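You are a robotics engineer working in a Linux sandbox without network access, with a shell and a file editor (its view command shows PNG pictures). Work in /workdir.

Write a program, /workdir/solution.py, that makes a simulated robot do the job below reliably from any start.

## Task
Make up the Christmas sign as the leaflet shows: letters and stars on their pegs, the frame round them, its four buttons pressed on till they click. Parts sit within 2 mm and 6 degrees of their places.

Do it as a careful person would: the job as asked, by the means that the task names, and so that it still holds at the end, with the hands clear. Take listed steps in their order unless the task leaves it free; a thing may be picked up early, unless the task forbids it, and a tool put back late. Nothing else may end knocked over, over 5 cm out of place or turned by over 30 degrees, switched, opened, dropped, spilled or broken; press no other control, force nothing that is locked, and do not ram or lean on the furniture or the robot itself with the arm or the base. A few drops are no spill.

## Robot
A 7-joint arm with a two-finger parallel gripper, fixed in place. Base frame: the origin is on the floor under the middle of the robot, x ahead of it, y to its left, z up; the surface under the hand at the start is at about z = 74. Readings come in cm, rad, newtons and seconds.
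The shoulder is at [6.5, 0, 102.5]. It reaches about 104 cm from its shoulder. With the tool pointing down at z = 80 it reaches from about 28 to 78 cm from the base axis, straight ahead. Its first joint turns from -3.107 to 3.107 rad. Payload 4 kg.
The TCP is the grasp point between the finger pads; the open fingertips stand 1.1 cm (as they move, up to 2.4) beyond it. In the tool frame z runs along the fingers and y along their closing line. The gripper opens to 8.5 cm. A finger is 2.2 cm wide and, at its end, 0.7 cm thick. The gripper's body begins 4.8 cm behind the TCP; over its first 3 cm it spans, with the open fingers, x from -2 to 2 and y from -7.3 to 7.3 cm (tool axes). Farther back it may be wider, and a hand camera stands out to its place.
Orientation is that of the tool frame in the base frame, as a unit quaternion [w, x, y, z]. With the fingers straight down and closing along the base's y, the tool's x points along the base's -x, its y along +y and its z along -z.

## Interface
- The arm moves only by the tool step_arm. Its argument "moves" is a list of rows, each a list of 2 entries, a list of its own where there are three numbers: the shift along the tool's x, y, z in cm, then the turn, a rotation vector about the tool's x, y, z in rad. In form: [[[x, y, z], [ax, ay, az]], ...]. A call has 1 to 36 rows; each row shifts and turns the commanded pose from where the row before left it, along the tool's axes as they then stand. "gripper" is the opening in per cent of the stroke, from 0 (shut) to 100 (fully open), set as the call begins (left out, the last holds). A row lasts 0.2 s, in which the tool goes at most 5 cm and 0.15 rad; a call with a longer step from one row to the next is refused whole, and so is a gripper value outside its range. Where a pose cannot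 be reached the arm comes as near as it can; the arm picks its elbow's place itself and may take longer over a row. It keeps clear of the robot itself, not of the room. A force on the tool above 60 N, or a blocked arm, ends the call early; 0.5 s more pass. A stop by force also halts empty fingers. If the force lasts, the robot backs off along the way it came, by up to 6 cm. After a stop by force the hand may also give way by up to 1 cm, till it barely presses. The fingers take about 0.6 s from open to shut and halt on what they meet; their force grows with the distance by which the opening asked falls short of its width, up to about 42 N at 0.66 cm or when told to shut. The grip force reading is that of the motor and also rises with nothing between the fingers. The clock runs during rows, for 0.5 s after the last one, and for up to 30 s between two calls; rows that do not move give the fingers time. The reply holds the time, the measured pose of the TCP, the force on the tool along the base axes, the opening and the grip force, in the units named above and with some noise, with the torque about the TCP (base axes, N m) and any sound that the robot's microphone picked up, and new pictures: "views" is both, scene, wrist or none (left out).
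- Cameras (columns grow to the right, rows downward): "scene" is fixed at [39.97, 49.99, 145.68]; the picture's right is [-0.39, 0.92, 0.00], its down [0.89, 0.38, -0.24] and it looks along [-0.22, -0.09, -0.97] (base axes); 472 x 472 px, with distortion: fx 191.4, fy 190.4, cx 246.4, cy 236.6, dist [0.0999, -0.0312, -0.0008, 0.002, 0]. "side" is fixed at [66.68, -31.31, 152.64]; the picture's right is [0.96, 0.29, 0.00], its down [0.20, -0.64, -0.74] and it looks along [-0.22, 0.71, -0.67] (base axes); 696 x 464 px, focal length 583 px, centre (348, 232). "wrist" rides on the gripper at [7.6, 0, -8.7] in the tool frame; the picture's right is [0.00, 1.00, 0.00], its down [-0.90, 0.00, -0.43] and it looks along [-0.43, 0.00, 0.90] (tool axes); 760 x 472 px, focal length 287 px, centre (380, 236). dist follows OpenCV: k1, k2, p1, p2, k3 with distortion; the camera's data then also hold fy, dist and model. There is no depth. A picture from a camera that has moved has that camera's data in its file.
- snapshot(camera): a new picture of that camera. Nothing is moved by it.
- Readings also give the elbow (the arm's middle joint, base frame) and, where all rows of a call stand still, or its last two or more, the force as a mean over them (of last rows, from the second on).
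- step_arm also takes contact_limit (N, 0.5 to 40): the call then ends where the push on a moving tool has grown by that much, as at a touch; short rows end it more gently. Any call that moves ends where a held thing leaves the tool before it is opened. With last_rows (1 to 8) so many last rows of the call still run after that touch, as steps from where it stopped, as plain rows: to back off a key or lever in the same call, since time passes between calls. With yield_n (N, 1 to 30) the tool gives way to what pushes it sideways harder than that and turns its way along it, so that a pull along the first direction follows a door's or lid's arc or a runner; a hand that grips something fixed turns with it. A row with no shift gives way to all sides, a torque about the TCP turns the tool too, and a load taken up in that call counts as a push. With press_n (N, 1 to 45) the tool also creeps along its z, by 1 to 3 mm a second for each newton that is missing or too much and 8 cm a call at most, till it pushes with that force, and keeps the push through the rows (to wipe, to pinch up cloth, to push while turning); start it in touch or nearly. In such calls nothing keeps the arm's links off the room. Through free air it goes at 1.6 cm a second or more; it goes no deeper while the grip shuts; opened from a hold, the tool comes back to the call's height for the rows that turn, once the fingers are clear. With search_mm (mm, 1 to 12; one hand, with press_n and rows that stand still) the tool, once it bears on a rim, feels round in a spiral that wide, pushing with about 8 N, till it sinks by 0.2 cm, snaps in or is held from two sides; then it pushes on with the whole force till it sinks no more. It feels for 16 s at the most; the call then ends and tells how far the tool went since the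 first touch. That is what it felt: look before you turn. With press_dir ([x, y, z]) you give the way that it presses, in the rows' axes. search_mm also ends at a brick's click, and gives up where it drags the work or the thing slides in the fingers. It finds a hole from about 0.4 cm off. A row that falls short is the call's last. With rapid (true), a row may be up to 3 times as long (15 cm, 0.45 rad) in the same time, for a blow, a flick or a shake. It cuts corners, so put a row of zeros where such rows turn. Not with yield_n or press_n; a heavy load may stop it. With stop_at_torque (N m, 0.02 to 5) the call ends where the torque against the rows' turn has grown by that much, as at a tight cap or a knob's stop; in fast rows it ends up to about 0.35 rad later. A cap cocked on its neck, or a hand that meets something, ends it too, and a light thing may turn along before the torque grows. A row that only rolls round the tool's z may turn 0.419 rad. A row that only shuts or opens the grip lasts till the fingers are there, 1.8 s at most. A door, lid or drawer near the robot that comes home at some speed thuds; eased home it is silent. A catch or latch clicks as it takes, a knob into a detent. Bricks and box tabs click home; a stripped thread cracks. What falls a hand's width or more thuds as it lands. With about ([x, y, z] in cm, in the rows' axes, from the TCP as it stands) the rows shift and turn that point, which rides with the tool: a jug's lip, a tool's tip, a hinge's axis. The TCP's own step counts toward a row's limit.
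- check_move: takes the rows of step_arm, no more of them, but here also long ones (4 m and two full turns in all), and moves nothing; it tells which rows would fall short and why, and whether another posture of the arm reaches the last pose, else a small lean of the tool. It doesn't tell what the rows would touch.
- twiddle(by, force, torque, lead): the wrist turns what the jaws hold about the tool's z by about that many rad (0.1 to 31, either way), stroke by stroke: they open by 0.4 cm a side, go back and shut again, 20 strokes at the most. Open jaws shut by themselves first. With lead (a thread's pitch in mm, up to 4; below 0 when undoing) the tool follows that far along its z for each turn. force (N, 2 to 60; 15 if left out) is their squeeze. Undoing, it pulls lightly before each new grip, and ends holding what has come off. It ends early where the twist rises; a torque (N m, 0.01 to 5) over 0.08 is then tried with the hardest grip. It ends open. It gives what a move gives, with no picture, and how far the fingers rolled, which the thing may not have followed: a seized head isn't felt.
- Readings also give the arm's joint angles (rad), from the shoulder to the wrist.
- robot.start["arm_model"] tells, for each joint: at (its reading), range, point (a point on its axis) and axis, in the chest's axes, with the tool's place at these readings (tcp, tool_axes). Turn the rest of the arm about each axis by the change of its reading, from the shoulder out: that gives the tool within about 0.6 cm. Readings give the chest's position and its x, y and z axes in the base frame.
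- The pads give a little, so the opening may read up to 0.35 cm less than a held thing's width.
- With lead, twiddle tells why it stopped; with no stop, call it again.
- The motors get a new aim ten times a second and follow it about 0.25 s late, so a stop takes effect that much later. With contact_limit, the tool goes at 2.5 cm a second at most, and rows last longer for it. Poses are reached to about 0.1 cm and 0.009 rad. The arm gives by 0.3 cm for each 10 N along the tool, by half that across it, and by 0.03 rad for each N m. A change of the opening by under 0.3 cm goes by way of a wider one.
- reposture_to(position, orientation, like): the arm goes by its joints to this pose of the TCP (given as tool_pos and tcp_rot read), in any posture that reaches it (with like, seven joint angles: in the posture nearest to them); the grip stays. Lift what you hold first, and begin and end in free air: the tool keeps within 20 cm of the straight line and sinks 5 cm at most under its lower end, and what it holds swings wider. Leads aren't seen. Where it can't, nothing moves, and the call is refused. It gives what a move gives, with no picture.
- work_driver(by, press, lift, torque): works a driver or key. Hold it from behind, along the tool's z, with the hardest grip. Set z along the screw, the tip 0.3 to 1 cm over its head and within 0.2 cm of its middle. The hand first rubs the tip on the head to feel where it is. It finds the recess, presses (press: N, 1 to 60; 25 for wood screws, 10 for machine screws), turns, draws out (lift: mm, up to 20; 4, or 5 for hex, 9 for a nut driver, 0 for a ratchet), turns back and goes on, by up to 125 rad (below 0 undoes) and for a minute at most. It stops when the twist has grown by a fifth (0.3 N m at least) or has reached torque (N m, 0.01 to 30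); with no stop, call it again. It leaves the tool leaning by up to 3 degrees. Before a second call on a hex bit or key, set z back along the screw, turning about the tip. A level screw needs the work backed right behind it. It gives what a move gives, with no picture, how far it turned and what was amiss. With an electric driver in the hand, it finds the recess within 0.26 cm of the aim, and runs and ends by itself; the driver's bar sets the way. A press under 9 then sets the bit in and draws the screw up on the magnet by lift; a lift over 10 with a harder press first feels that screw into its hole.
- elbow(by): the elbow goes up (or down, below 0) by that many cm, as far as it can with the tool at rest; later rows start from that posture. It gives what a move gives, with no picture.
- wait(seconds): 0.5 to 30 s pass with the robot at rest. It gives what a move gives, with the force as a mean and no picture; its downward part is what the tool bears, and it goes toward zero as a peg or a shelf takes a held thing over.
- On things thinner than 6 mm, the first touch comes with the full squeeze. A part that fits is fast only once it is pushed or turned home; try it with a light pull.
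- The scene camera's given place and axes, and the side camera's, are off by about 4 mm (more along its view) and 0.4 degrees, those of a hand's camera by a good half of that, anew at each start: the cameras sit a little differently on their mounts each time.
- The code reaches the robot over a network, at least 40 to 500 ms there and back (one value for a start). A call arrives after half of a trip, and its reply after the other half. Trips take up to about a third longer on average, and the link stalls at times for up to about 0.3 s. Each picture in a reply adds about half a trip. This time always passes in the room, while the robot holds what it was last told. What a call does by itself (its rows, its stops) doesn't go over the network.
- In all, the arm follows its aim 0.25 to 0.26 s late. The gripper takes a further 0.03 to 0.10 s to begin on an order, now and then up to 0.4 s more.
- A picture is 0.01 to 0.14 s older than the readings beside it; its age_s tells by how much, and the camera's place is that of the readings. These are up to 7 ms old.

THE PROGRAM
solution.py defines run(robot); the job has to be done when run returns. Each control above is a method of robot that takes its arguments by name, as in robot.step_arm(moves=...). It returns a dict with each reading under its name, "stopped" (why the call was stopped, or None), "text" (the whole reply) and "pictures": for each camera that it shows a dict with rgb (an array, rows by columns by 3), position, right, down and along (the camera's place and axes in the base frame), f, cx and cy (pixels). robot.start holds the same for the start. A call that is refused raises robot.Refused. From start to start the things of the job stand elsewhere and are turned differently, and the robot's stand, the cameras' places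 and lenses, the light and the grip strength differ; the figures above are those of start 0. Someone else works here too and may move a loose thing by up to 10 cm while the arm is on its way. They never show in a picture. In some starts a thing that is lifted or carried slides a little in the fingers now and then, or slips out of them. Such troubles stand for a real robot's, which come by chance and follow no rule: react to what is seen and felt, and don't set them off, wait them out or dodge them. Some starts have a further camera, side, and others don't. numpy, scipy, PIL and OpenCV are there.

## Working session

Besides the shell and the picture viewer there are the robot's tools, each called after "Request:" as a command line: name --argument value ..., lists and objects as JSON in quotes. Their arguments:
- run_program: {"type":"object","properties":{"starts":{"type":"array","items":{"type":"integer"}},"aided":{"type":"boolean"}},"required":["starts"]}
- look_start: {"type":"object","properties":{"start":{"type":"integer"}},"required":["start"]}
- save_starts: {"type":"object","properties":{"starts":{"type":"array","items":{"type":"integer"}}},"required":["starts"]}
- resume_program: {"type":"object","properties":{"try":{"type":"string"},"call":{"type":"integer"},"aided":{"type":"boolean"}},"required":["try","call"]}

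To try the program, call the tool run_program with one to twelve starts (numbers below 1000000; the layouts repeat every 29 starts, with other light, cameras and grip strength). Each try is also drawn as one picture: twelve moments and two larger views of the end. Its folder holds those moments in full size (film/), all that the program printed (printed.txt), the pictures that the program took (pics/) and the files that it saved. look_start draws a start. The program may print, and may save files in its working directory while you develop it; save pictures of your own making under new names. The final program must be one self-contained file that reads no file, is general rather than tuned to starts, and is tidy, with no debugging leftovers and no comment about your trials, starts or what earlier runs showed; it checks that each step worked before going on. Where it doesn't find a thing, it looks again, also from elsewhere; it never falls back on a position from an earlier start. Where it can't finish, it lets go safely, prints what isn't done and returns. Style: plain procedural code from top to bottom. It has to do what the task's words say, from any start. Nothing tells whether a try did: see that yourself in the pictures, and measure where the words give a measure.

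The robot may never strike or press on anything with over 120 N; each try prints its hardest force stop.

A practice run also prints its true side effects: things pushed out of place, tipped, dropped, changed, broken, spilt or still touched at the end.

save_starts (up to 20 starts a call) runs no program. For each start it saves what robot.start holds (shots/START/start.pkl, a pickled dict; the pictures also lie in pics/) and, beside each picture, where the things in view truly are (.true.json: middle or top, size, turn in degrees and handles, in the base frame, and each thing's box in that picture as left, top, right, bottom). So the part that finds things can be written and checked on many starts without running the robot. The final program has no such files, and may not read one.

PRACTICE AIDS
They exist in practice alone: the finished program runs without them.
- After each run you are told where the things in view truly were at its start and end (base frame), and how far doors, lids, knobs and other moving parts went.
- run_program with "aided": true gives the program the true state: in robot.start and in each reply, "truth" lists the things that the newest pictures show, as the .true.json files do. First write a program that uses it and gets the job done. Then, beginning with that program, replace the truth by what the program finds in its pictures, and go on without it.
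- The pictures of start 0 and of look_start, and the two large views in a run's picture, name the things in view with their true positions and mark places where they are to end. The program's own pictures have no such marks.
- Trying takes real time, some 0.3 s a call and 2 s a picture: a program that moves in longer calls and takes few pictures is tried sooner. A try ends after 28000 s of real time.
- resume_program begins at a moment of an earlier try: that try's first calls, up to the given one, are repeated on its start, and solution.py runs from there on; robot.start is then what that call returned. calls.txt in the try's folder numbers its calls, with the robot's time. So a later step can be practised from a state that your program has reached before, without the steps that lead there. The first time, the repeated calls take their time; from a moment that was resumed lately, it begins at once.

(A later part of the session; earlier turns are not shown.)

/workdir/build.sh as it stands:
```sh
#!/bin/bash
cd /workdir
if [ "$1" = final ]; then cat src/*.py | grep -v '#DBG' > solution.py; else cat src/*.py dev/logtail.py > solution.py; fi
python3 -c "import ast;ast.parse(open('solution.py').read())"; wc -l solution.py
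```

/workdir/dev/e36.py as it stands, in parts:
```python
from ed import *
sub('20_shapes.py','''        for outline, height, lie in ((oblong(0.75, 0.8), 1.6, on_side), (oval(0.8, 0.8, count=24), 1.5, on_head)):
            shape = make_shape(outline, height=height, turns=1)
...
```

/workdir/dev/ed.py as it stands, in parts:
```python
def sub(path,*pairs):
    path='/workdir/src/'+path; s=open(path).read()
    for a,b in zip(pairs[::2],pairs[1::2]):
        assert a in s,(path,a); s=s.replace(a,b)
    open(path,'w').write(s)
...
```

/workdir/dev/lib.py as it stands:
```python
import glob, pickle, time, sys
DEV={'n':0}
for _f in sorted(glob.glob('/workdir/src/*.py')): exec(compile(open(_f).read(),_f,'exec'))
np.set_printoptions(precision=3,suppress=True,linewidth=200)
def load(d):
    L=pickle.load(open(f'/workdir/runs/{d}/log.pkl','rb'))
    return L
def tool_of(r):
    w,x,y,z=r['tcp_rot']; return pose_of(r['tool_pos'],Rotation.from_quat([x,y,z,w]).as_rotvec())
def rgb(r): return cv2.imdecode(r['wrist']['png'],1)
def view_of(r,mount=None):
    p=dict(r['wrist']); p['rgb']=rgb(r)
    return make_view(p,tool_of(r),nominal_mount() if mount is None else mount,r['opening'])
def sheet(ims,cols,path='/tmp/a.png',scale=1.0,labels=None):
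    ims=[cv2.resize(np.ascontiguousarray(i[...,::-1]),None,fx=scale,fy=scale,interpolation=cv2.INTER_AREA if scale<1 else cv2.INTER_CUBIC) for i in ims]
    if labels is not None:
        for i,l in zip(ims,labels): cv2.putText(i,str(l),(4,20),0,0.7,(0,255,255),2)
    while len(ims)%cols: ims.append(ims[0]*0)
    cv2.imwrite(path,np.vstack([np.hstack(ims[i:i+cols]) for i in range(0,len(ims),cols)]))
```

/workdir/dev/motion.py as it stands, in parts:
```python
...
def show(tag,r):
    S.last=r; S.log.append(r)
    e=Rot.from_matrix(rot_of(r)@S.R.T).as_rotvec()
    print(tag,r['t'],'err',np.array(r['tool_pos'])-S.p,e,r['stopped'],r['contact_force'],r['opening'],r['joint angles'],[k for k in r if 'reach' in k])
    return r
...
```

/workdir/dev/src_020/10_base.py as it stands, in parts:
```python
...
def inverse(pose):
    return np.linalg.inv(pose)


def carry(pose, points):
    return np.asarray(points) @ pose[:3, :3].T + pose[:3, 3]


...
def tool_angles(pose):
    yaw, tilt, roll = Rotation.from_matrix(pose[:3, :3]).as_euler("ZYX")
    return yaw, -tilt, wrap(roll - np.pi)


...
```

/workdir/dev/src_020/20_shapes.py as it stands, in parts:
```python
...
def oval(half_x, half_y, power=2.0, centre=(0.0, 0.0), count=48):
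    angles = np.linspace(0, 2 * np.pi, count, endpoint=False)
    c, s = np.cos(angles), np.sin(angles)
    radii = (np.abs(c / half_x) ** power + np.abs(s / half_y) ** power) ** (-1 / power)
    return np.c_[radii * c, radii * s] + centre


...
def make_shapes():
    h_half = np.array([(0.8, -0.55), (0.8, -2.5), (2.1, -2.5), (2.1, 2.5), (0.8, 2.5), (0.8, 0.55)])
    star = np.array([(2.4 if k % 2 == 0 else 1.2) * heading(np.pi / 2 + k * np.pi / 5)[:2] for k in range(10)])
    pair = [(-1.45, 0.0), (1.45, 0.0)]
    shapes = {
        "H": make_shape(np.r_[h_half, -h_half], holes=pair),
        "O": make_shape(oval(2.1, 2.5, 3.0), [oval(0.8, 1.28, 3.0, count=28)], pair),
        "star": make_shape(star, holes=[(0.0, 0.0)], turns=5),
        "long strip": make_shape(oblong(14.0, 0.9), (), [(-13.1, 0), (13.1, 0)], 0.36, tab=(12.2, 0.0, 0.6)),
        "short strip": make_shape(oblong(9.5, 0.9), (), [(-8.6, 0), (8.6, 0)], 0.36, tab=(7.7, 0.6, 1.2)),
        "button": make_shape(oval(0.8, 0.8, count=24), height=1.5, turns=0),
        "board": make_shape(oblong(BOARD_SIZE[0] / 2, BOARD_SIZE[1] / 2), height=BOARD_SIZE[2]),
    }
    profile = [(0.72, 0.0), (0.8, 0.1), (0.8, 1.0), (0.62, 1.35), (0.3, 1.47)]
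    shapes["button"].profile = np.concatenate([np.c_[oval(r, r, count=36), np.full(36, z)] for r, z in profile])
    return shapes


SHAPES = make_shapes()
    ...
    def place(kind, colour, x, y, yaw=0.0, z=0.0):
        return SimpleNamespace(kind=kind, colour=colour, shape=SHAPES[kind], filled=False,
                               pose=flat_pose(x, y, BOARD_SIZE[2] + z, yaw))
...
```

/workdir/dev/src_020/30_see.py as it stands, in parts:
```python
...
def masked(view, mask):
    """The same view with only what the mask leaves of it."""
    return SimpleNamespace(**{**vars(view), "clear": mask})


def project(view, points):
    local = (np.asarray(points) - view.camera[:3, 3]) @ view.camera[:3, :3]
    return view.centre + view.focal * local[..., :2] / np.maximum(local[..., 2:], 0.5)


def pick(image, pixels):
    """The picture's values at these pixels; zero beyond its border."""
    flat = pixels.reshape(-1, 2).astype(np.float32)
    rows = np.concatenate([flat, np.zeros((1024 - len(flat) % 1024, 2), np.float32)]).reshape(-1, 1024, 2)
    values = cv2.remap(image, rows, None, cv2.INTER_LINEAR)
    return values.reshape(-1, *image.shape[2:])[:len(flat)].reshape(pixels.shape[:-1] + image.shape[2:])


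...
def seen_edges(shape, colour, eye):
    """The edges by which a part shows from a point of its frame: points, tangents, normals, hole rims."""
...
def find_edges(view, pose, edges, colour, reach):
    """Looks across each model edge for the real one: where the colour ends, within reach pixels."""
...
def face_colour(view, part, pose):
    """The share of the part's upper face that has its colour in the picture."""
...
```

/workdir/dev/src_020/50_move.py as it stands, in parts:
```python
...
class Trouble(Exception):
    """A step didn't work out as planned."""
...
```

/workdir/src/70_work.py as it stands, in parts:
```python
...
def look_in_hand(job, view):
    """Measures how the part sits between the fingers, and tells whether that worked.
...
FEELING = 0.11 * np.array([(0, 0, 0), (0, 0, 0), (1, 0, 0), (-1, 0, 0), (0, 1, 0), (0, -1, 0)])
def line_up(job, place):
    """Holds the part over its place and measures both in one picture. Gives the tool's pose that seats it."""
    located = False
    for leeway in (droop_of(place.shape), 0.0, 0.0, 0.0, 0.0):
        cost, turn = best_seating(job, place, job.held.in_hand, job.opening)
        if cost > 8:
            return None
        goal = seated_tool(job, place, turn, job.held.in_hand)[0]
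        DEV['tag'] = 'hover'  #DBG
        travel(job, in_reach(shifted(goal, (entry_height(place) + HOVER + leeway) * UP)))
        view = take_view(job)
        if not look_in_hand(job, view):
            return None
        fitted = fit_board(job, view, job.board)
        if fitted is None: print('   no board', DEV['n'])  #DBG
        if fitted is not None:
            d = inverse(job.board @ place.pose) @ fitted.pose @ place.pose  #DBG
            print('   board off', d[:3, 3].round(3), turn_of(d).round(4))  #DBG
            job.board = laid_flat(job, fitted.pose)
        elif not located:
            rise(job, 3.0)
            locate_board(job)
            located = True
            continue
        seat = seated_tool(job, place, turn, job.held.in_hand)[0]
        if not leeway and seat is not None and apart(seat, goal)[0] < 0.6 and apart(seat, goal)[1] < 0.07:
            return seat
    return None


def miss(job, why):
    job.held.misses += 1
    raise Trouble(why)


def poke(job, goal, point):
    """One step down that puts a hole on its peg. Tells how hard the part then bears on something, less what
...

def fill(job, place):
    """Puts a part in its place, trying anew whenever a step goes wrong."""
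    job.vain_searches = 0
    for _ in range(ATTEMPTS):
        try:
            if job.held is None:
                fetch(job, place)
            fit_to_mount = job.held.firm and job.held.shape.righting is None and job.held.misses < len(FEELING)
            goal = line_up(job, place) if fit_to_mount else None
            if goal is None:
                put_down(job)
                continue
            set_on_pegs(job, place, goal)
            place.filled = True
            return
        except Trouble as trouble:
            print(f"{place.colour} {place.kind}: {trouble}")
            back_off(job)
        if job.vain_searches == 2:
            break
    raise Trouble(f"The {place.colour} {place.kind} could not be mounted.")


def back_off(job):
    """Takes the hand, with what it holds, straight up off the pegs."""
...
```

View /tmp/a.png

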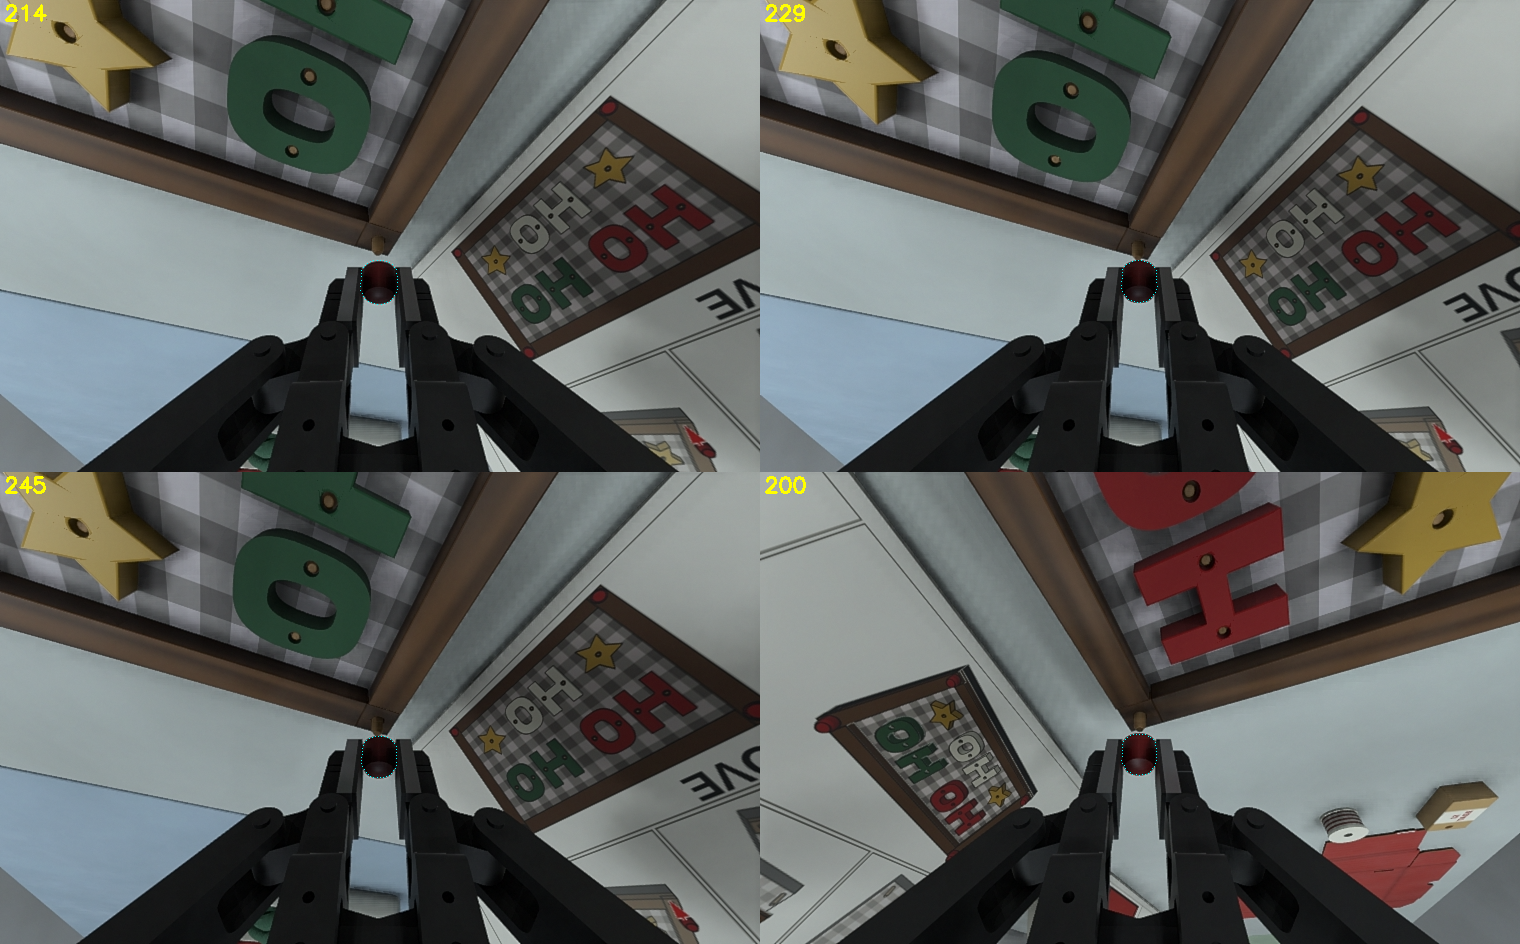

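```bash
cd /workdir/dev && cat > t29.py <<'E'
from lib import *
d='021_start71'; L=load(d); D=pickle.load(open(f'/workdir/runs/{d}/dev.pkl','rb')); mount=D['job']['mount']
ims=[]
for n,shape,pose,_ in D['fits']:
    if n in (200,214,229,245):
        i=next(k for k in range(n,len(L)) if 'wrist' in L[k]); v=view_of(L[i],mount)
        sh=SHAPES['button']; px=project(v,carry(pose,sh.face))
        print(n, pick(v.rgb,px).round().mean(0), pick(v.maps['red'],px).round(2), pick(v.in_picture,px))
        c=px.mean(0).astype(int)
        im=cv2.resize(v.rgb.astype(np.uint8)[c[1]-45:c[1]+25,c[0]-35:c[0]+35],None,fx=5,fy=5,interpolation=cv2.INTER_CUBIC)
        im=np.clip(im*2.0,0,255).astype(np.uint8)
        for u in (px-c+(35,45)+0.5)*5: cv2.circle(im,(int(u[0]),int(u[1])),2,(0,255,255),-1)
        m=cv2.resize((v.maps['red']*255).astype(np.uint8)[c[1]-45:c[1]+25,c[0]-35:c[0]+35],None,fx=5,fy=5,interpolation=cv2.INTER_CUBIC)
        ims+= [im,np.dstack([m]*3)]
sheet(ims[::2]+ims[1::2],4)
E
PYTHONPATH=.:$PYTHONPATH python3 t29.py; cat t27.py t28.py
```

```text
200 [57.75  33.125 34.125] [0.99 0.13 0.   0.69 0.53 0.1  0.12 0.96] [1 1 1 1 1 1 1 1]
214 [47.125 40.125 41.875] [0.15 0.   0.   0.   0.16 0.   0.   0.  ] [1 1 1 1 1 1 1 1]
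229 [36.75  28.    29.375] [0.   0.   0.03 0.31 0.   0.   0.   0.14] [1 1 1 1 1 1 1 1]
245 [37.375 28.375 29.875] [0.   0.   0.29 0.01 0.   0.   0.   0.03] [1 1 1 1 1 1 1 1]
from lib import *
import io,contextlib
cases=[]
for f in sorted(glob.glob('/workdir/runs/01[3-9]*/log.pkl')+glob.glob('/workdir/runs/02*/log.pkl')):
    run=f.split('/')[3]
    L=load(run); D=pickle.load(open(f'/workdir/runs/{run}/dev.pkl','rb')); J=D['job']
    kind=None; picks=[]; filled=[]; mine=[]
    places=[p for s in board_places() for p in s]
    for l in open(f'/workdir/runs/{run}/dbg.txt'):
        w=l.split()
        if not w: continue
        if ' cost ' in l: colour=w[0]; kind=w[1]+(' strip' if w[2]=='strip' else ''); touched=False
        if w[0]=='pregrasp':
            n=int(w[1]); fit=[x for x in D['fits'] if x[0]==n][-1]; picks.append((n,kind,colour,fit[2]))
        if w[0]=='poke': touched=True
        if w[0]=='verify' and float(w[2])>0.5:
            v=[x for x in D['fits'] if x[0]==int(w[1])][-1][2]
            filled.append(int(np.argmin([np.linalg.norm((J['board']@p.pose-v)[:3,3])+9*(p.kind!=kind) for p in places])))
        if w[:2]==['in','hand']:
            g=next(k for k in range(n,len(L)) if L[k]['call'][1].get('gripper')==0)
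            ih=inverse(tool_of(L[g]))@fit[2]; ih[1,3]-=0
            i=int(w[2]); r=L[i]
            if 'wrist' not in r or slope_of(fit[2])>0.02: continue
            after=inverse(tool_of(r))@[x for x in D['fits'] if x[0]==i][-1][2]
            mine.append(dict(run=run,i=i,n=n,r={k:r[k] for k in('wrist','tool_pos','tcp_rot','opening')},in_hand=ih,after=after,mount=J['mount'],touched=touched,kind=kind,colour=colour,filled=list(filled),board=J['board'],table=J['table']))
    for c in mine:
        c['loose']=[p[1:] for p in picks if p[0]>c['n'] and np.linalg.norm((p[3]-next(q for q in picks if q[0]==c['n'])[3])[:3,3])>1.5]
        ps=[p for s in board_places() for p in s]
        for k in c['filled']: ps[k].filled=True
        job=SimpleNamespace(places=ps,held=SimpleNamespace(in_hand=c['after'],shape=SHAPES[c['kind']]),table=c['table'])
        with contextlib.redirect_stdout(io.StringIO()): b=fit_board(job,view_of(c['r'],c['mount']),c['board'],(9,5,3,2))
        if b is not None: c['board']=laid_flat(job,b.pose)
    cases+=mine
pickle.dump(cases,open('/tmp/hand.pkl','wb')); print(len(cases),{k:sum(c['kind']==k for c in cases) for k in SHAPES})
from lib import *
import io,contextlib
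cases=pickle.load(open('/tmp/hand.pkl','rb'))
kinds=sys.argv[1].split(','); offs=[tuple(map(float,o.split(','))) for o in sys.argv[2:]] or [(0,0,0)]
for kind in kinds:
 for off in offs:
  E=[]
  for c in cases:
    if not c['kind'].startswith(kind) or c['touched']: continue
    v=view_of(c['r'],c['mount']); true=c['in_hand']; S=SHAPES[c['kind']]
    ps=[p for s in board_places() for p in s]
    for k in c['filled']: ps[k].filled=True
    up=inverse(tool_pose((0,0,0),0,tool_angles(v.tool)[1])); piv=pose_of((0,0,finger_tip(c['r']['opening'])-0.5))@up
    believed=piv@inverse(pose_of((off[0],0,off[1]),(0,off[2],0)))@inverse(piv)@true
    job=SimpleNamespace(opening=c['r']['opening'],places=ps,board=c['board'],loose=[SimpleNamespace(kind=k,colour=col,shape=SHAPES[k],pose=p) for k,col,p in c['loose']],held=SimpleNamespace(kind=c['kind'],colour=c['colour'],shape=S,in_hand=believed,sure=True))
    with contextlib.redirect_stdout(io.StringIO()) as s: ok=look_in_hand(job,v)
    holes=np.c_[S.holes,np.zeros(len(S.holes))] if len(S.holes) else np.zeros((1,3))
    d=carry(inverse(piv)@job.held.in_hand,holes)-carry(inverse(piv)@true,holes)
    e=(np.abs(d[:,0]).max(),d[np.abs(d[:,2]).argmax(),2],ok); E.append(e)
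    if off==(0,0,0) and (not ok or e[0]>0.12 or abs(e[1])>0.3): print('  ',c['run'][:3],c['run'][9:],c['i'],c['colour'],round(tool_angles(v.tool)[1],2),ok,np.round(e[:2],2),' '.join(s.getvalue().split('\n')[0].split()[3:])[:95])
  E=np.array(E); print(kind,off,len(E),'ok %.2f'%E[:,2].mean(),'x',np.percentile(E[:,0],[50,90,100]).round(2),'bad',((E[:,0]>0.15)&(E[:,2]>0)).sum(),'z',np.percentile(E[:,1],[0,10,50,90,100]).round(2))
```

View /tmp/a.png

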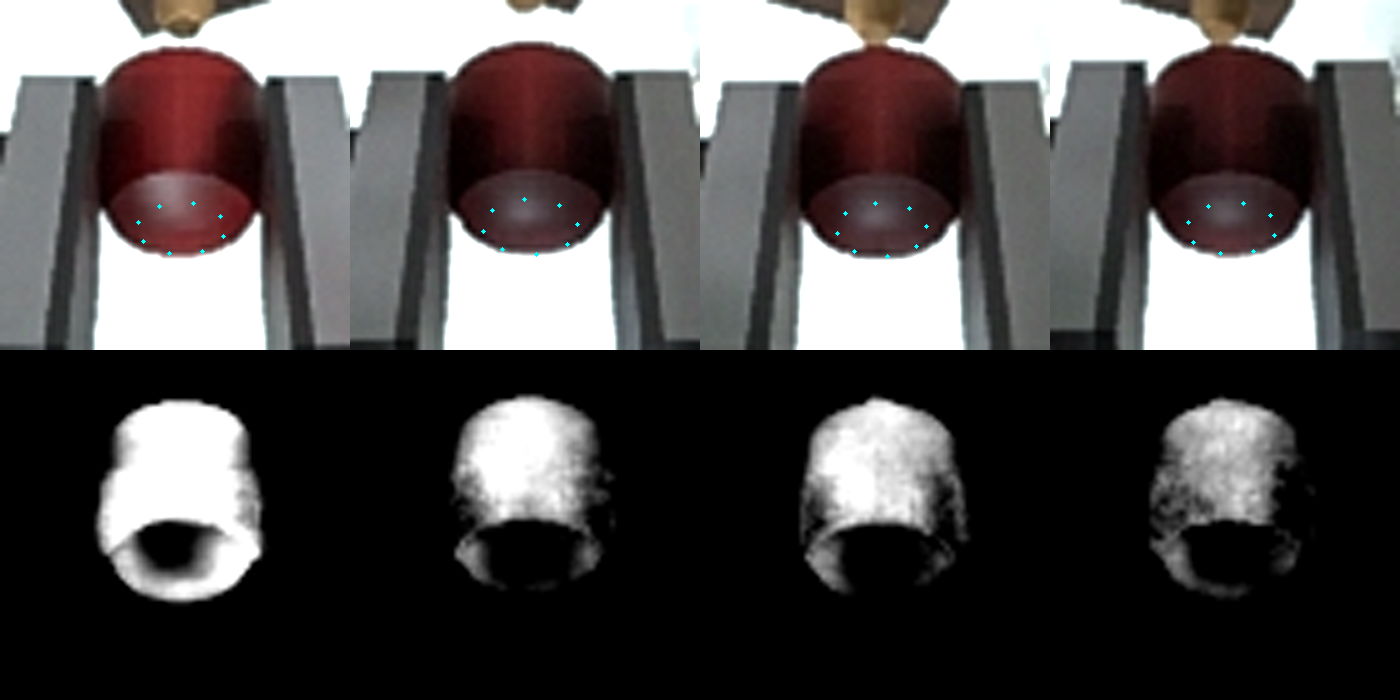

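```bash
cd /workdir/dev && PYTHONPATH=.:$PYTHONPATH python3 t27.py && cat > t30.py <<'E'
from lib import *
cases=[c for c in pickle.load(open('/tmp/hand.pkl','rb')) if c['kind']=='button']
S=SHAPES['button']; old=S.face.copy()
vol=np.concatenate([np.c_[oval(r,r,count=8),np.full(8,z)] for r,z in ((0.5,0.4),(0.55,0.85),(0.5,1.3))])
rows=[]
for c in cases:
    v=view_of(c['r'],c['mount']); v=masked(v,v.in_picture); part=SimpleNamespace(shape=S,colour='red'); pose=v.tool@c['after']
    e=find_edges(v,pose,seen_edges(S,'red',carry(inverse(pose),v.camera[:3,3])),'red',2)
    sides = np.round(np.arctan2(e.normals[:, 1], e.normals[:, 0]) / (np.pi / 2)).astype(int) % 4
    worst = min((e.good[e.visible & (sides == k)].mean() for k in range(4) if (e.visible & (sides == k)).sum() > 4), default=0.0)
    S.face=old; a=face_colour(v,part,pose); S.face=vol; b=face_colour(v,part,pose); S.face=old
    rows.append((e.good.mean(),worst+0.35,a,b))
    if min(rows[-1][:2])<0.55 or a<0.5: print(c['run'],c['i'],round(tool_angles(v.tool)[1],2),np.round(rows[-1],2))
print(len(rows)); print(np.percentile(rows,[0,5,25,50],axis=0))
E
PYTHONPATH=.:$PYTHONPATH python3 t30.py
```

```text
408 {'H': 59, 'O': 62, 'star': 41, 'long strip': 74, 'short strip': 66, 'button': 106, 'board': 0}
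013_start8 231 -0.3 [0.65 0.91 0.38 0.79]
020_start41 257 -0.15 [0.52 0.52 0.5  0.88]
020_start42 241 -0.3 [0.88 1.12 0.38 0.92]
021_start59 238 -0.15 [0.48 0.68 0.62 0.92]
021_start59 247 -0.15 [0.4  0.68 0.5  0.92]
021_start59 249 -0.15 [0.52 0.79 0.62 0.96]
021_start59 253 -0.15 [0.52 0.8  0.62 0.96]
021_start59 263 -0.15 [0.48 0.72 0.62 0.88]
021_start59 300 0.0 [0.72 0.48 1.   1.  ]
021_start59 314 0.0 [0.38 0.35 0.5  0.92]
021_start59 315 0.0 [0.38 0.35 0.5  0.92]
021_start71 214 -0.3 [0.35 0.35 0.   0.54]
021_start71 229 -0.3 [0.65 0.77 0.   0.46]
021_start71 245 -0.3 [0.52 0.43 0.   0.33]
021_start71 260 -0.3 [0.5  0.68 0.   0.46]
021_start71 278 -0.29 [0.6  0.72 0.   0.46]
021_start71 294 -0.3 [0.55 0.52 0.   0.46]
021_start71 310 -0.3 [0.45 0.35 0.   0.42]
021_start71 326 -0.29 [0.5  0.6  0.   0.46]
021_start71 342 -0.3 [0.5  0.52 0.   0.58]
021_start71 358 -0.3 [0.5  0.52 0.   0.5 ]
021_start71 374 -0.3 [0.6  0.35 0.   0.5 ]
021_start71 389 -0.3 [0.45 0.52 0.   0.46]
021_start71 404 -0.3 [0.52 0.35 0.   0.46]
021_start71 420 -0.3 [0.57 0.35 0.   0.46]
021_start71 436 -0.3 [0.57 0.6  0.   0.42]
021_start71 452 -0.3 [0.57 0.52 0.12 0.46]
021_start71 468 -0.3 [0.57 0.35 0.   0.5 ]
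021_start71 483 -0.3 [0.65 0.68 0.12 0.5 ]
021_start71 498 -0.3 [0.5  0.6  0.   0.38]
021_start71 514 -0.3 [0.6  0.6  0.   0.38]
106
[[0.35  0.35  0.    0.333]
 [0.456 0.35  0.    0.458]
 [0.581 0.683 0.5   0.833]
 [0.75  0.85  0.75  0.958]]
```

```bash
cd /workdir && cat src/60_survey.py; grep -n -A200 "^red button t" runs/021_start59/dbg.txt | grep -v settle | cut -c1-150 | head -120
```

```text
# ---------------------------------------------------------------- looking round

# The camera's height, and the hand's spin and tilt.
CALIBRATION_VIEWS = ((22, -1.57, 0.4), (19, -1.57, -0.15), (20, 0, 0.1), (19, 1.57, -0.15), (22, 1.57, 0.4))


def look_at_board(job, spot):
    """Looks for the board from close above a spot, and notes where it lies."""
    for height, back in ((31, 5), (34, -4)):
        view = look_from(job, look_pose(spot - back * heading(azimuth_of(spot)), height))
        fitted = find_board(job, view, spot, 16)
        if fitted is not None:
            job.board = laid_flat(job, fitted.pose)
            print('   board', job.board[:3, 3].round(2), np.degrees(yaw_of(job.board)).round(1))  #DBG
            return True
    return False


def locate_board(job):
    """Finds the board where it was last seen, or else by looking all round from high up."""
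    if job.board is not None and look_at_board(job, job.board[:3, 3]):
        return
    azimuth = azimuth_of(job.tool[:3, 3])
    for turn in (0.0, -0.8, 0.8, 1.6, -1.6, -2.4, 2.4, 0.0):
        if abs(azimuth + turn) < 2.6:
            view = look_from(job, look_pose(SHOULDER + 50 * heading(azimuth + turn), 44))
            guess = find_gingham(job, view, view.camera[:3, 3], 45)
            if guess is not None and look_at_board(job, guess[:3, 3]):
                return
    raise Trouble("the board is nowhere to be seen")


def adjust_mount(job, sightings):
    """The camera's mount and the board's pose that best explain all sightings, and the pixels left over."""
    def model(x):
        return job.mount @ pose_of(x[:3], x[3:6] / 20), job.board @ flat_pose(*x[6:9], x[9] / 20)

    def gaps(x):
        mount, board = model(x)
        for view, _ in sightings:
            view.camera = view.tool @ mount
        return np.concatenate([edge_gaps(view, board, edges) for view, edges in sightings])

    rough = least_squares(gaps, np.zeros(10), loss="soft_l1")
    result = least_squares(gaps, rough.x, loss="cauchy", f_scale=0.5)
    print('   calibration', result.x.round(3), [round(float(np.median(np.abs(edge_gaps(v, model(result.x)[1], e)))), 2) for v, e in sightings])  #DBG
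    mount, board = model(result.x)
    return mount, board, max(np.median(np.abs(edge_gaps(view, board, edges))) for view, edges in sightings)


def calibrate(job):
    """Finds how the camera really sits on the hand, and the table's height, from five views of the gingham."""
    for _ in range(4):
        locate_board(job)
        azimuth, sightings = azimuth_of(job.board[:3, 3]), []
        for height, spin, tilt in CALIBRATION_VIEWS:
            spot = job.board[:3, 3] - 4 * heading(azimuth) + 12 * (0.4 - tilt) * heading(azimuth + spin)
            view = look_from(job, look_pose(spot, height, spin, tilt))
            fitted = fit_board(job, view, job.board, (12, 6, 3, 2), loose=10)
            if fitted is None:
                break
            sightings.append((view, fitted.edges))
        else:
            mount, board, left_over = adjust_mount(job, sightings)
            if left_over < 0.6:
                job.mount, job.board, job.table = mount, board, board[2, 3]
                return
    raise Trouble("the camera could not be calibrated")


def survey_spots(job):
    """Where to look for parts: behind, beside and before the board, and then farther out."""
    middle, across, away = job.board[:3, 3], job.board[:3, 0], job.board[:3, 1]
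    away = away * np.sign(away @ (middle - SHOULDER))
    offsets = [(0, 8), (26, 8), (26, -13), (0, -15), (-26, -13), (-26, 8),
               (-40, 18), (-48, -8), (-12, -26), (12, -26), (48, -8), (40, 18), (13, 0), (-13, 0)]
    return [middle + x * across + y * away for x, y in offsets]


def note_parts(job, view, kinds):
    """Adds to the known loose parts those of these kinds that the picture shows."""
    for kind, colour in kinds:
        part = SimpleNamespace(kind=kind, colour=colour, shape=SHAPES[kind], fresh=False)
        for match, pose in find_parts(job, view, part):
            rating = match - 0.001 * np.linalg.norm(pose[:3, 3] - view.camera[:3, 3])
            rivals = [known for known in job.loose if known.colour == colour
                      and overlap(part.shape, pose, known.shape, known.pose)]
            if all(known.rating < rating for known in rivals):
                job.loose = [known for known in job.loose if not any(known is rival for rival in rivals)]
                job.loose.append(SimpleNamespace(**vars(part), pose=pose, rating=rating))


def missing_kinds(job):
    open_places = [place for place in job.places if not place.filled]
    kinds = [(place.kind, place.colour) for place in open_places]
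    return sorted({kind for kind, place in zip(kinds, open_places) if len(parts_for(job, place)) < kinds.count(kind)})


def survey(job):
    """Finds the leaflet, the loose parts, and where other things stand on the table."""
    steps = np.arange(-55.0, 55.0, 0.4)
    job.clutter = job.board[:3, 3] + np.array(list(product(steps, steps, [0.0])))
    kinds = missing_kinds(job)
    for count, spot in enumerate(survey_spots(job)):
        if count >= 6 and not missing_kinds(job) and job.leaflet is not None:
            break
        view = look_from(job, look_pose(spot, 40))
        if job.leaflet is None:
            job.leaflet = find_leaflet(job, view)
        note_parts(job, view, kinds if count < 6 else missing_kinds(job))
        note_clutter(job, view)
    for shape, pose in things_about(job):
        margin = 1.7 if shape.radius > 5 else 1.0
        job.clutter = job.clutter[outline_distance(shape, carry(inverse(pose), job.clutter)) > margin]
    job.spots = [part.pose for part in job.loose]
    print('survey', count, 'missing', missing_kinds(job), 'loose', len(job.loose), 'leaflet', job.leaflet is not None, 'clutter', len(job.clutter))  #DBG


def close_views(job, spot, radius):
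    """Two pictures of a spot from different sides."""
    views = []
    for spin in sorted((-0.9, 0.9), key=lambda spin: abs(spin - spin_of(job.aim))):
        poses = [look_pose(spot + (0.2 - tilt) * height * heading(azimuth_of(spot) + spin), height, spin, tilt)
                 for height in np.arange(21 + radius, 43, 3.0) for tilt in (0.45, 0.2, 0.0)]
        best = min(poses, key=lambda pose: 5 * max(2.5 - room_on(job, [pose]), 0) + flip_risk(pose))
        views.append(look_from(job, best))
    return views


def look_closely(job, place, spot):
    """Looks for a further part for this place round a spot, and notes it."""
    DEV['tag'] = 'search'  #DBG
    views = close_views(job, spot, place.shape.radius)
    if outline_distance(SHAPES["board"], carry(inverse(job.board), spot)) < 5:
        check_board(job, views)
    part = find_stray(job, views, place, spot, 14)
    if part is not None: print('   found', DEV['n'], part.shape.righting is not None and part.shape.height, part.pose[:3, 3].round(2), round(slope_of(part.pose), 2), round(part.rating, 2))  #DBG
    if part is not None: DEV.setdefault('fits', []).extend([(DEV['n'], part.shape, part.pose, 0), (DEV['n'] - 1, part.shape, part.pose, 0)])  #DBG
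    seat = job.board @ place.pose
    if part is None or part.rating < 0.6:
        if min(face_colour(view, place, seat) for view in views) > 0.8:
            part = sighting(place, place.shape, seat)
        else:
            part = find_lump(job, views, place) if place.kind == "button" else None
            if part is not None: print('   lump', DEV['n'], part.pose[:3, 3].round(2))  #DBG
    if part is not None:
        job.loose.append(part)
    return part is not None


def check_board(job, views):
    """Corrects the board's pose by these pictures, or finds it anew if it has been moved."""
    fits = [fitted for fitted in (fit_board(job, view, job.board) for view in views) if fitted is not None]
    if fits:
        job.board = laid_flat(job, max(fits, key=lambda fitted: fitted.edges.good.sum()).pose)
    else:
        locate_board(job)


def search_for(job, place, near):
    """Looks for a part that isn't where it was: first round a spot or on the board, then all over the table."""
    middle = job.board[:3, 3] if near is None else near
    if look_closely(job, place, middle):
        return
    for spot in sorted(survey_spots(job), key=lambda spot: np.linalg.norm(spot - middle)):
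        view = look_from(job, look_pose(spot, 40))
        part = find_stray(job, [view], place, view.camera[:3, 3], 30)
        if part is not None and look_closely(job, place, part.pose[:3, 3]):
            return


213:red button t 512.3 cost 1.2 0.0 grip [0.  0.6 3. ] [ 1.57 -0.3   0.  ] [ 0.7  1.1  0.   0.9 -0.   1.2  0.1]
214-   pregrasp 209 1.0 [0.073 0.052]
217-   grip 1.56 1.6 35.9 [0.  0.2 0. ] [0.057 0.009]
218-SPOILT 214 -0.17
219-   in hand 216 0.35 [-0.   -0.13  0.01] [-0.     0.    -0.003] | free 0.68 [0.01 0.28 0.29] [ 0. -0. -0.]
220-   sunk [-0.01 -0.    0.07]
221-   board fit 36 36 marks 3 3
222-   board off [ 0.117  0.086 -0.008] [-0.     -0.0001 -0.0036]
225-   poke 219 [-0.08  0.1  -0.06] [0.3 1.2 1.7] [0.1  0.02 0.02]
226-   insert True [-0.03  0.05  0.09] [-1.3  2.7  1.1] [ 0.06  0.05 -0.01] 1.56
227-   heard 222 snap
228-   click 'snap' [-0.8  1.3  2.6]
229-   verify 224 0.9 [ 0.07  0.04 -0.01] [-0.013  0.007  0.   ]
230:red button t 551.3 cost 1.0 0.0 grip [ 0.2 -0.2  2.9] [-0.79 -0.15  0.  ] [ 0.9  1.2  0.   0.5 -0.3  1.3 -2. ]
231-   pregrasp 225 1.0 [0.041 0.063]
234-   grip 1.56 1.6 35.8 [ 0.1 -0.1 -0. ] [0.212 0.007]
235-SPOILT 230 0.45
236-   in hand 231 0.8 [-0.29  0.28  0.02] [-0.    -0.    -0.002] | free 0.73 [-0.21  0.2   0.16] [-0.    -0.    -0.002]
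237-   sunk [-0.01  0.01  0.43]
238-   board fit 119 119 marks 8 9
239-   board off [ 0.145 -0.124 -0.01 ] [ 0.0004  0.0007 -0.0016]
244-   poke 236 [0.03 0.4  0.38] [ 0.7  2.5 10.1] [ 0.02 -0.02 -0.01]
245-red button: the part missed its pegs
246-   in hand 238 0.52 [-0.06  0.06 -0.01] [0.    0.    0.002] | free 0.79 [-0.33  0.31 -0.4 ] [0.    0.    0.002]
247-   sunk [-0.02  0.    0.06]
248-   board fit 121 122 marks 8 8
249-   board off [ 0.215 -0.313  0.007] [-0.     -0.0003 -0.0126]
254-   poke 243 [-0.   -0.09  0.14] [-0.2 -2.2  1.7] [-0.04  0.01 -0.05]
255-   insert True [0.08 0.11 0.64] [-2.1 -3.4  8.4] [-0.02  0.06  0.02] 1.56
256-red button: the part didn't go down on its pegs
257-   in hand 247 0.5 [-0.03  0.05 -0.01] [0.    0.    0.007] | free 0.66 [-0.37  0.38 -0.55] [0.    0.    0.007]
258-   sunk [-0.   -0.01  0.  ]
259-   board fit 51 51 marks 3 3
260-   board off [-0.12   0.241  0.01 ] [-0.0001 -0.0001  0.0079]
261-   in hand 249 0.45 [-0.01  0.02 -0.02] [0.    0.    0.007] | free 0.79 [-0.34  0.33 -0.5 ] [0.    0.    0.007]
262-   sunk [-0.01  0.   -0.  ]
263-   board fit 115 115 marks 8 9
264-   board off [-0.053  0.002 -0.003] [-0.      0.0001  0.0015]
266-   poke 251 [0.06 0.09 0.5 ] [-1.7  0.4  5.7] [0.06 0.08 0.02]
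267-red button: the part missed its pegs
268-   in hand 253 0.45 [ 0.    0.02 -0.01] [0.   0.   0.01] | free 0.77 [-0.34  0.36 -0.52] [ 0. -0.  0.]
269-   sunk [ 0.   -0.   -0.01]
270-   board fit 117 117 marks 7 8
271-   board off [ 0.016  0.001 -0.004] [-0.0001  0.0004 -0.0008]
274-   poke 256 [0.1  0.07 0.48] [-0.8 -1.4  4.5] [-0.04  0.06 -0.02]
275-red button: the part missed its pegs
276-   in hand 258 0.55 [ 0.01  0.01 -0.01] [0.    0.    0.006] | free 0.79 [-0.36  0.37 -0.54] [ 0. -0. -0.]
277-   sunk [-0.    0.    0.01]
278-   board fit 118 118 marks 7 8
279-   board off [-0.004  0.002  0.004] [ 0.      0.0003 -0.    ]
282-   poke 261 [0.08 0.11 0.5 ] [-1.2 -0.8  5. ] [-0.03  0.    0.02]
283-red button: the part missed its pegs
284-   in hand 263 0.75 [-0.14  0.17 -0.  ] [-0.     0.     0.003] | free 0.79 [-0.35  0.35 -0.28] [-0.     0.     0.003]
285-   sunk [-0.    0.01  0.21]
286-   board fit 114 114 marks 8 9
287-   board off [-0.021  0.001  0.028] [0.0001 0.0012 0.0001]
290-   poke 266 [ 0.06 -0.02  0.19] [-1.4 -1.6  2.3] [-0.07 -0.01  0.  ]
291-   insert True [0.08 0.04 0.65] [-1.2 -3.1  8.5] [-0.05  0.02  0.01] 1.56
292-red button: the part didn't go down on its pegs
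293-   put down 268 0.6 [20.5 52.6 76.6] [ 1.51 -0.15  0.  ]
294-   elbow [0.759, 0.623, -0.246, 1.861, -0.52, 0.546, 1.606] (np.float64(0.25862388619630794), np.float64(0.010378840231828366))
295-   way 275 3 0 0.92
296-   found 276 False [20.46 52.94 73.95] 0.0 1.0
297:red button t 685.1 cost 0.8 0.0 grip [0.3 0.1 2.9] [ 0.39 -0.15  0.  ] [ 2.4  0.9  1.2  1.9 -0.7  0.6 -0.5]
298-   elbow [2.149, 0.691, 0.696, 1.88, -0.026, 0.492, -1.114] (np.float64(0.2422724380625548), np.float64(0.003588627858096124))
299-   pregrasp 278 1.0 [0.027 0.088]
301-   grip 1.55 1.6 35.5 [-0.  -0.   0.1] [0.122 0.008]
302-   in hand 284 0.92 [0.03 0.01 0.01] [ 0.    -0.    -0.003] | free 0.86 [0.15 0.06 0.15] [ 0.    -0.    -0.003]
303-   sunk [ 0.    0.   -0.02]
304-   board fit 55 55 marks 2 2
305-   board off [ 0.022  0.111 -0.024] [0.0001 0.0002 0.0022]
310-   poke 289 [0.02 0.01 0.04] [-0.4  0.7  0.2] [ 0.02  0.   -0.01]
311-   insert True [0.   0.06 0.07] [-0.7 -0.7  1.7] [-0.02  0.    0.  ] 1.55
312-   heard 291 snap
313-   click 'snap' [-1.9 -1.   2.1]
314-   verify 293 0.98 [-0.04 -0.01  0.04] [ 0.002  0.016 -0.   ]
315:red button t 726.9 cost 0.1 0.0 grip [0.  0.  2.8] [ 1.18 -0.    0.  ] [ 0.7  1.4 -0.1  0.2  0.2  1.6  2. ]
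316-   pregrasp 294 1.0 [0.007 0.014]
319-   grip 1.59 1.6 35.5 [ 0.  -0.2  0.2] [0.157 0.007]
320-SPOILT 299 -0.28
321-   in hand 300 0.8 [ 0.11  0.24 -0.01] [ 0.    -0.    -0.008] | free 0.82 [0.15 0.33 0.1 ] [ 0.    -0.    -0.008]
322-   sunk [ 0.02 -0.   -0.34]
323-   board fit 78 78 marks 2 2
324-   board off [-0.012  0.005 -0.021] [0.0002 0.0001 0.0022]
326-   poke 302 [0.02 0.02 0.11] [0.  0.  0.2] [-0.02  0.02  0.02]
327-   insert True [0.01 0.09 0.52] [-0.1 -0.6  7.2] [-0.02  0.03 -0.01] 1.59
328-   click '' [ 3.1 -0.9 18.5]
329-red button: the button didn't click
330-   in hand 314 0.35 [-0.06 -0.15  0.  ] [-0.     0.     0.005] | free 0.65 [-0.27 -0.69 -0.92] [-0.  0.  0.]
331-   sunk [ 0.   -0.01  0.06]
332-   board fit 76 82 marks 3 3
333-   board off [-0.068 -0.747 -0.018] [ 0.     -0.0001  0.0251]
334-   in hand 315 0.35 [-0.07 -0.11  0.  ] [-0.     0.     0.003] | free 0.69 [-0.3  -0.77 -1.11] [ 0.  0. -0.]
335-   sunk [ 0.   -0.01 -0.01]
336-   board fit 80 80 marks 3 3
337-   board off [ 0.023 -0.007 -0.019] [-0.     -0.0003 -0.0001]
340-   poke 318 [ 0.12 -0.04  0.18] [ 0.2  0.  -0.2] [ 0.01 -0.02  0.  ]
341-   insert True [-0.08 -0.03 -0.  ] [2.4 0.7 1.5] [-0.04 -0.06  0.04] 1.56
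342-   click '' [-2.7 -7.3 21.2]
343-red button: the button didn't click
344-   in hand 330 0.92 [-0.12 -0.24  0.  ] [-0.001  0.     0.006] | free 0.9 [-0.16 -0.33 -0.12] [-0.001  0.     0.006]
345-   sunk [-0.02  0.02  0.33]
346-   board fit 69 69 marks 3 3
347-   board off [-0.088 -0.252 -0.011] [-0.0001 -0.0002  0.0076]
351-   poke 334 [-0.1  -0.13  0.01] [ 0.   0.2 -0.3] [-0.01 -0.01  0.03]
352-   insert True [-0.04  0.12  0.05] [-2.4 -1.6  3.1] [-0.02  0.09  0.01] 1.56
353-   click '' [-3.9 -5.5 22.2]
354-red button: the button didn't click
355-   in hand 346 0.68 [-0.02 -0.03 -0.01] [-0.     0.    -0.001] | free 0.98 [-0.13 -0.32 -0.44] [0. 0. 0.]
356-   sunk [-0.  0.  0.]
357-   board fit 68 70 marks 2 2
358-   board off [0.001 0.375 0.   ] [-0.     -0.0002 -0.013 ]
361-   poke 349 [ 0.05  0.05 -0.05] [-0.2 -0.2 -0.4] [ 0.    0.02 -0.04]
362-   insert True [ 0.06 -0.02  0.11] [ 0.7  0.4 -0. ] [-0.01 -0.01 -0.04] 1.56
363-   click '' [-2.4 -6.  21.5]
364-red button: the button didn't click
365-   in hand 361 0.68 [-0.01 -0.03 -0.01] [-0.     0.    -0.007] | free 0.98 [-0.11 -0.28 -0.39] [-0.     0.    -0.007]
366-   sunk [ 0. -0.  0.]
367-   board fit 68 68 marks 2 2
368-   board off [ 0.072 -0.254 -0.013] [-0.0001 -0.0002  0.009 ]
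```

```bash
cd /workdir/dev && cat ed.py && cat > e44.py <<'E'
from ed import *
sub('20_shapes','''    shapes["button"].profile = np.concatenate([np.c_[oval(r, r, count=36), np.full(36, z)] for r, z in profile])
''','''    shapes["button"].profile = np.concatenate([np.c_[oval(r, r, count=36), np.full(36, z)] for r, z in profile])
    # A button's glossy top may mirror the light, so its colour is judged all over its body.
    shapes["button"].face = np.concatenate([np.c_[oval(0.5, 0.5, count=8), np.full(8, z)] for z in (0.4, 0.85, 1.3)])
''')
sub('70_work','''    """Holds the part over its place and measures both in one picture. Gives the tool's pose that seats it."""
    located = False
''','''    """Holds the part over its place and measures both in one picture. Gives the tool's pose that seats it, or None.

    A part that is no better to be seen after a new grip gets one try as it was gripped.
    """
    located, by_feel = False, job.hard_to_see and job.held.sure and not job.held.misses
''')
sub('70_work','''        if not look_in_hand(job, view):
            return None
''','''        if not (look_in_hand(job, view) or by_feel):
            job.hard_to_see = True
            return None
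''')
sub('70_work','''def miss(job, why):
    job.held.misses += 1
    raise Trouble(why)


''','')
import re
p='/workdir/src/70_work.py'; s=open(p).read(); s=s.replace('miss(job, ','raise Trouble('); open(p,'w').write(s)
sub('70_work','''def fill(job, place):
    """Puts a part in its place, trying anew whenever a step goes wrong."""
    job.vain_searches = 0
''','''def fit_to_mount(held):
    """Whether the grip is worth a try. A button that has missed may have swung, which the picture doesn't show."""
    return held.firm and held.shape.righting is None and held.misses < (2 if held.kind == "button" else len(FEELING))


def fill(job, place):
    """Puts a part in its place, trying anew whenever a step goes wrong."""
    job.vain_searches, job.hard_to_see = 0, False
''')
sub('70_work','''            fit_to_mount = job.held.firm and job.held.shape.righting is None and job.held.misses < len(FEELING)
            goal = line_up(job, place) if fit_to_mount else None
''','''            goal = line_up(job, place) if fit_to_mount(job.held) else None
''')
sub('70_work','''            print(f"{place.colour} {place.kind}: {trouble}")
            back_off(job)
''','''            print(f"{place.colour} {place.kind}: {trouble}")
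            if job.held is not None:
                job.held.misses += 1
            back_off(job)
''')
E
PYTHONPATH=.:$PYTHONPATH python3 e44.py && cd .. && grep -n "raise Trouble" src/70_work.py | head -40 && cd dev && PYTHONPATH=.:$PYTHONPATH python3 t28.py button 0,0,0 0,-0.3,0 | cut -c1-170
```

```text
def sub(path,*pairs):
    path='/workdir/src/'+path; s=open(path).read()
    for a,b in zip(pairs[::2],pairs[1::2]):
        assert a in s,(path,a); s=s.replace(a,b)
    open(path,'w').write(s)
def cut(path,a,b,new):
    path='/workdir/src/'+path; s=open(path).read(); i=s.index(a); j=s.index(b,i) if b else len(s)
    open(path,'w').write(s[:i]+new+s[j:])Traceback (most recent call last):
  File "/workdir/dev/e44.py", line 2, in <module>
    sub('20_shapes','''    shapes["button"].profile = np.concatenate([np.c_[oval(r, r, count=36), np.full(36, z)] for r, z in profile])
    ~~~^^^^^^^^^^^^^^^^^^^^^^^^^^^^^^^^^^^^^^^^^^^^^^^^^^^^^^^^^^^^^^^^^^^^^^^^^^^^^^^^^^^^^^^^^^^^^^^^^^^^^^^^^^^^^^^^^^^^^^^^^^^^^^^^
    ''','''    shapes["button"].profile = np.concatenate([np.c_[oval(r, r, count=36), np.full(36, z)] for r, z in profile])
    ^^^^^^^^^^^^^^^^^^^^^^^^^^^^^^^^^^^^^^^^^^^^^^^^^^^^^^^^^^^^^^^^^^^^^^^^^^^^^^^^^^^^^^^^^^^^^^^^^^^^^^^^^^^^^^^^^^^^^^^
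        # A button's glossy top may mirror the light, so its colour is judged all over its body.
        ^^^^^^^^^^^^^^^^^^^^^^^^^^^^^^^^^^^^^^^^^^^^^^^^^^^^^^^^^^^^^^^^^^^^^^^^^^^^^^^^^^^^^^^^
        shapes["button"].face = np.concatenate([np.c_[oval(0.5, 0.5, count=8), np.full(8, z)] for z in (0.4, 0.85, 1.3)])
        ^^^^^^^^^^^^^^^^^^^^^^^^^^^^^^^^^^^^^^^^^^^^^^^^^^^^^^^^^^^^^^^^^^^^^^^^^^^^^^^^^^^^^^^^^^^^^^^^^^^^^^^^^^^^^^^^^
    ''')
    ^^^^
  File "/workdir/dev/ed.py", line 2, in sub
    path='/workdir/src/'+path; s=open(path).read()
                                 ~~~~^^^^^^
FileNotFoundError: [Errno 2] No such file or directory: '/workdir/src/20_shapes'
```

```bash
cd /workdir/dev && sed -i "s/sub('20_shapes'/sub('20_shapes.py'/; s/sub('70_work'/sub('70_work.py'/" e44.py && PYTHONPATH=.:$PYTHONPATH python3 e44.py && cd .. && grep -c "raise Trouble" src/70_work.py && cd dev && PYTHONPATH=.:$PYTHONPATH python3 t28.py button 0,0,0 0,-0.3,0 | cut -c1-170
```

```text
14
   019 42 221 red 0.24 False [0. 0.] 0.2 [-0. 0.05 -0. ] [ 0. -0. 0.001] | free 0.2 [-0. 0.05 0.01] [ 0. -0. 0.001]
   019 42 224 red 0.36 False [ 0. -0.] 0.0 [0. 0. 0.] [ 0. -0. -0.] | free -0.0 [0. 0. 0.] [ 0. -0. -0.]
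   019 42 283 red 0.89 False [ 0. -0.] 0.0 [ 0.07 -0.06 0.06] [ 0.005 -0.013 -0.018] | free -0.01 [ 0.12 -0.2 -0.2 ] [-0. 0. -0.]
   021 71 214 red -0.3 False [0. 0.] 0.35 [0.05 0. 0. ] [-0. -0. 0.006] | free 0.35 [0.05 0.05 0.04] [-0. -0. 0.006]
   021 71 310 red -0.3 False [0. 0.] 0.35 [ 0.01 -0.07 -0. ] [-0. 0. -0.005] | free 0.35 [ 0.01 -0.07 -0.01] [-0. 0. -0.005]
   021 71 420 red -0.3 False [0. 0.] 0.35 [ 0.01 0.01 -0. ] [-0. 0. 0.003] | free 0.35 [-0.01 0.01 -0.01] [-0. 0. 0.003]
   021 71 468 red -0.3 False [0. 0.] 0.35 [ 0.05 0.06 -0. ] [-0. 0. -0.003] | free 0.35 [-0.02 0.07 -0.07] [-0. 0. -0.003]
button (0.0, 0.0, 0.0) 94 ok 0.93 x [0.   0.01 0.04] bad 0 z [-0.08 -0.03  0.    0.06  0.2 ]
button (0.0, -0.3, 0.0) 94 ok 0.94 x [0.01 0.01 0.03] bad 0 z [-0.19 -0.03  0.03  0.23  0.35]
```

```bash
cd /workdir && ./build.sh && rm -rf dev/src_022 && cp -r src dev/src_022 && cat dev/log.sh && df -h /workdir | tail -1 && du -sh runs
```

```text
1943 solution.py
#!/bin/bash
# the unusual lines of a run's prints
for r in "$@"; do echo "== $r"
python3 - /workdir/runs/$r/dbg.txt <<'P'
import sys,re
head=None; final=False
lines=open(sys.argv[1]).read().split('\n')
for k,l in enumerate(lines):
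    l=l.rstrip(); w=l.split(); num=lambda: [float(x) for x in re.findall(r'-?\d+\.?\d*',l)]
    if not w: continue
    if ' cost ' in l: head=l
    if ' cost ' in l and num()[1]<4: continue
    if w[0] in('sunk','resync','settle','elbow','grip','calibration','board','leg') or (w[0]=='final' and min(num()[1::2])>0.8) or (w[0]=='way' and num()[2]==0) or (w[0]=='ledge' and num()[5]<1.5): continue
    if w[0]=='survey' and '[]' in l and 'True' in l: continue
    if w[0]=='pregrasp' and num()[1]>0.7 and num()[2]<0.3: continue
    if w[0]=='in' and max(num()[1],num()[8])>0.55 and num()[8]<num()[1]+0.25 and max(map(abs,num()[2:5]))<0.2: continue
    if w[0]=='insert' and w[1]=='True' and abs(num()[2])<0.2 and max(map(abs,num()[3:6]))<6: continue
    if w[0]=='poke' and num()[6]<3: continue
    if w[0]=='far' and w[2]=='at' and abs(num()[0])<1.5: continue
    if w[0]=='far' and w[2]!='at' and num()[0]<0.6: continue
    if w[0]=='verify' and num()[1]>0.6 and abs(num()[4])<0.25: continue
    if w[0]=='heard' and w[2:]==['snap']: continue
    if w[0]=='click' and w[1]=="'snap'" and num()[2]<12: continue
    if head and head!=l: print(head[:90])
    head=None
    print(l[:135])
P
done
/dev/vda        252G  4.0G   78G   5% /
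2.2G	runs
```

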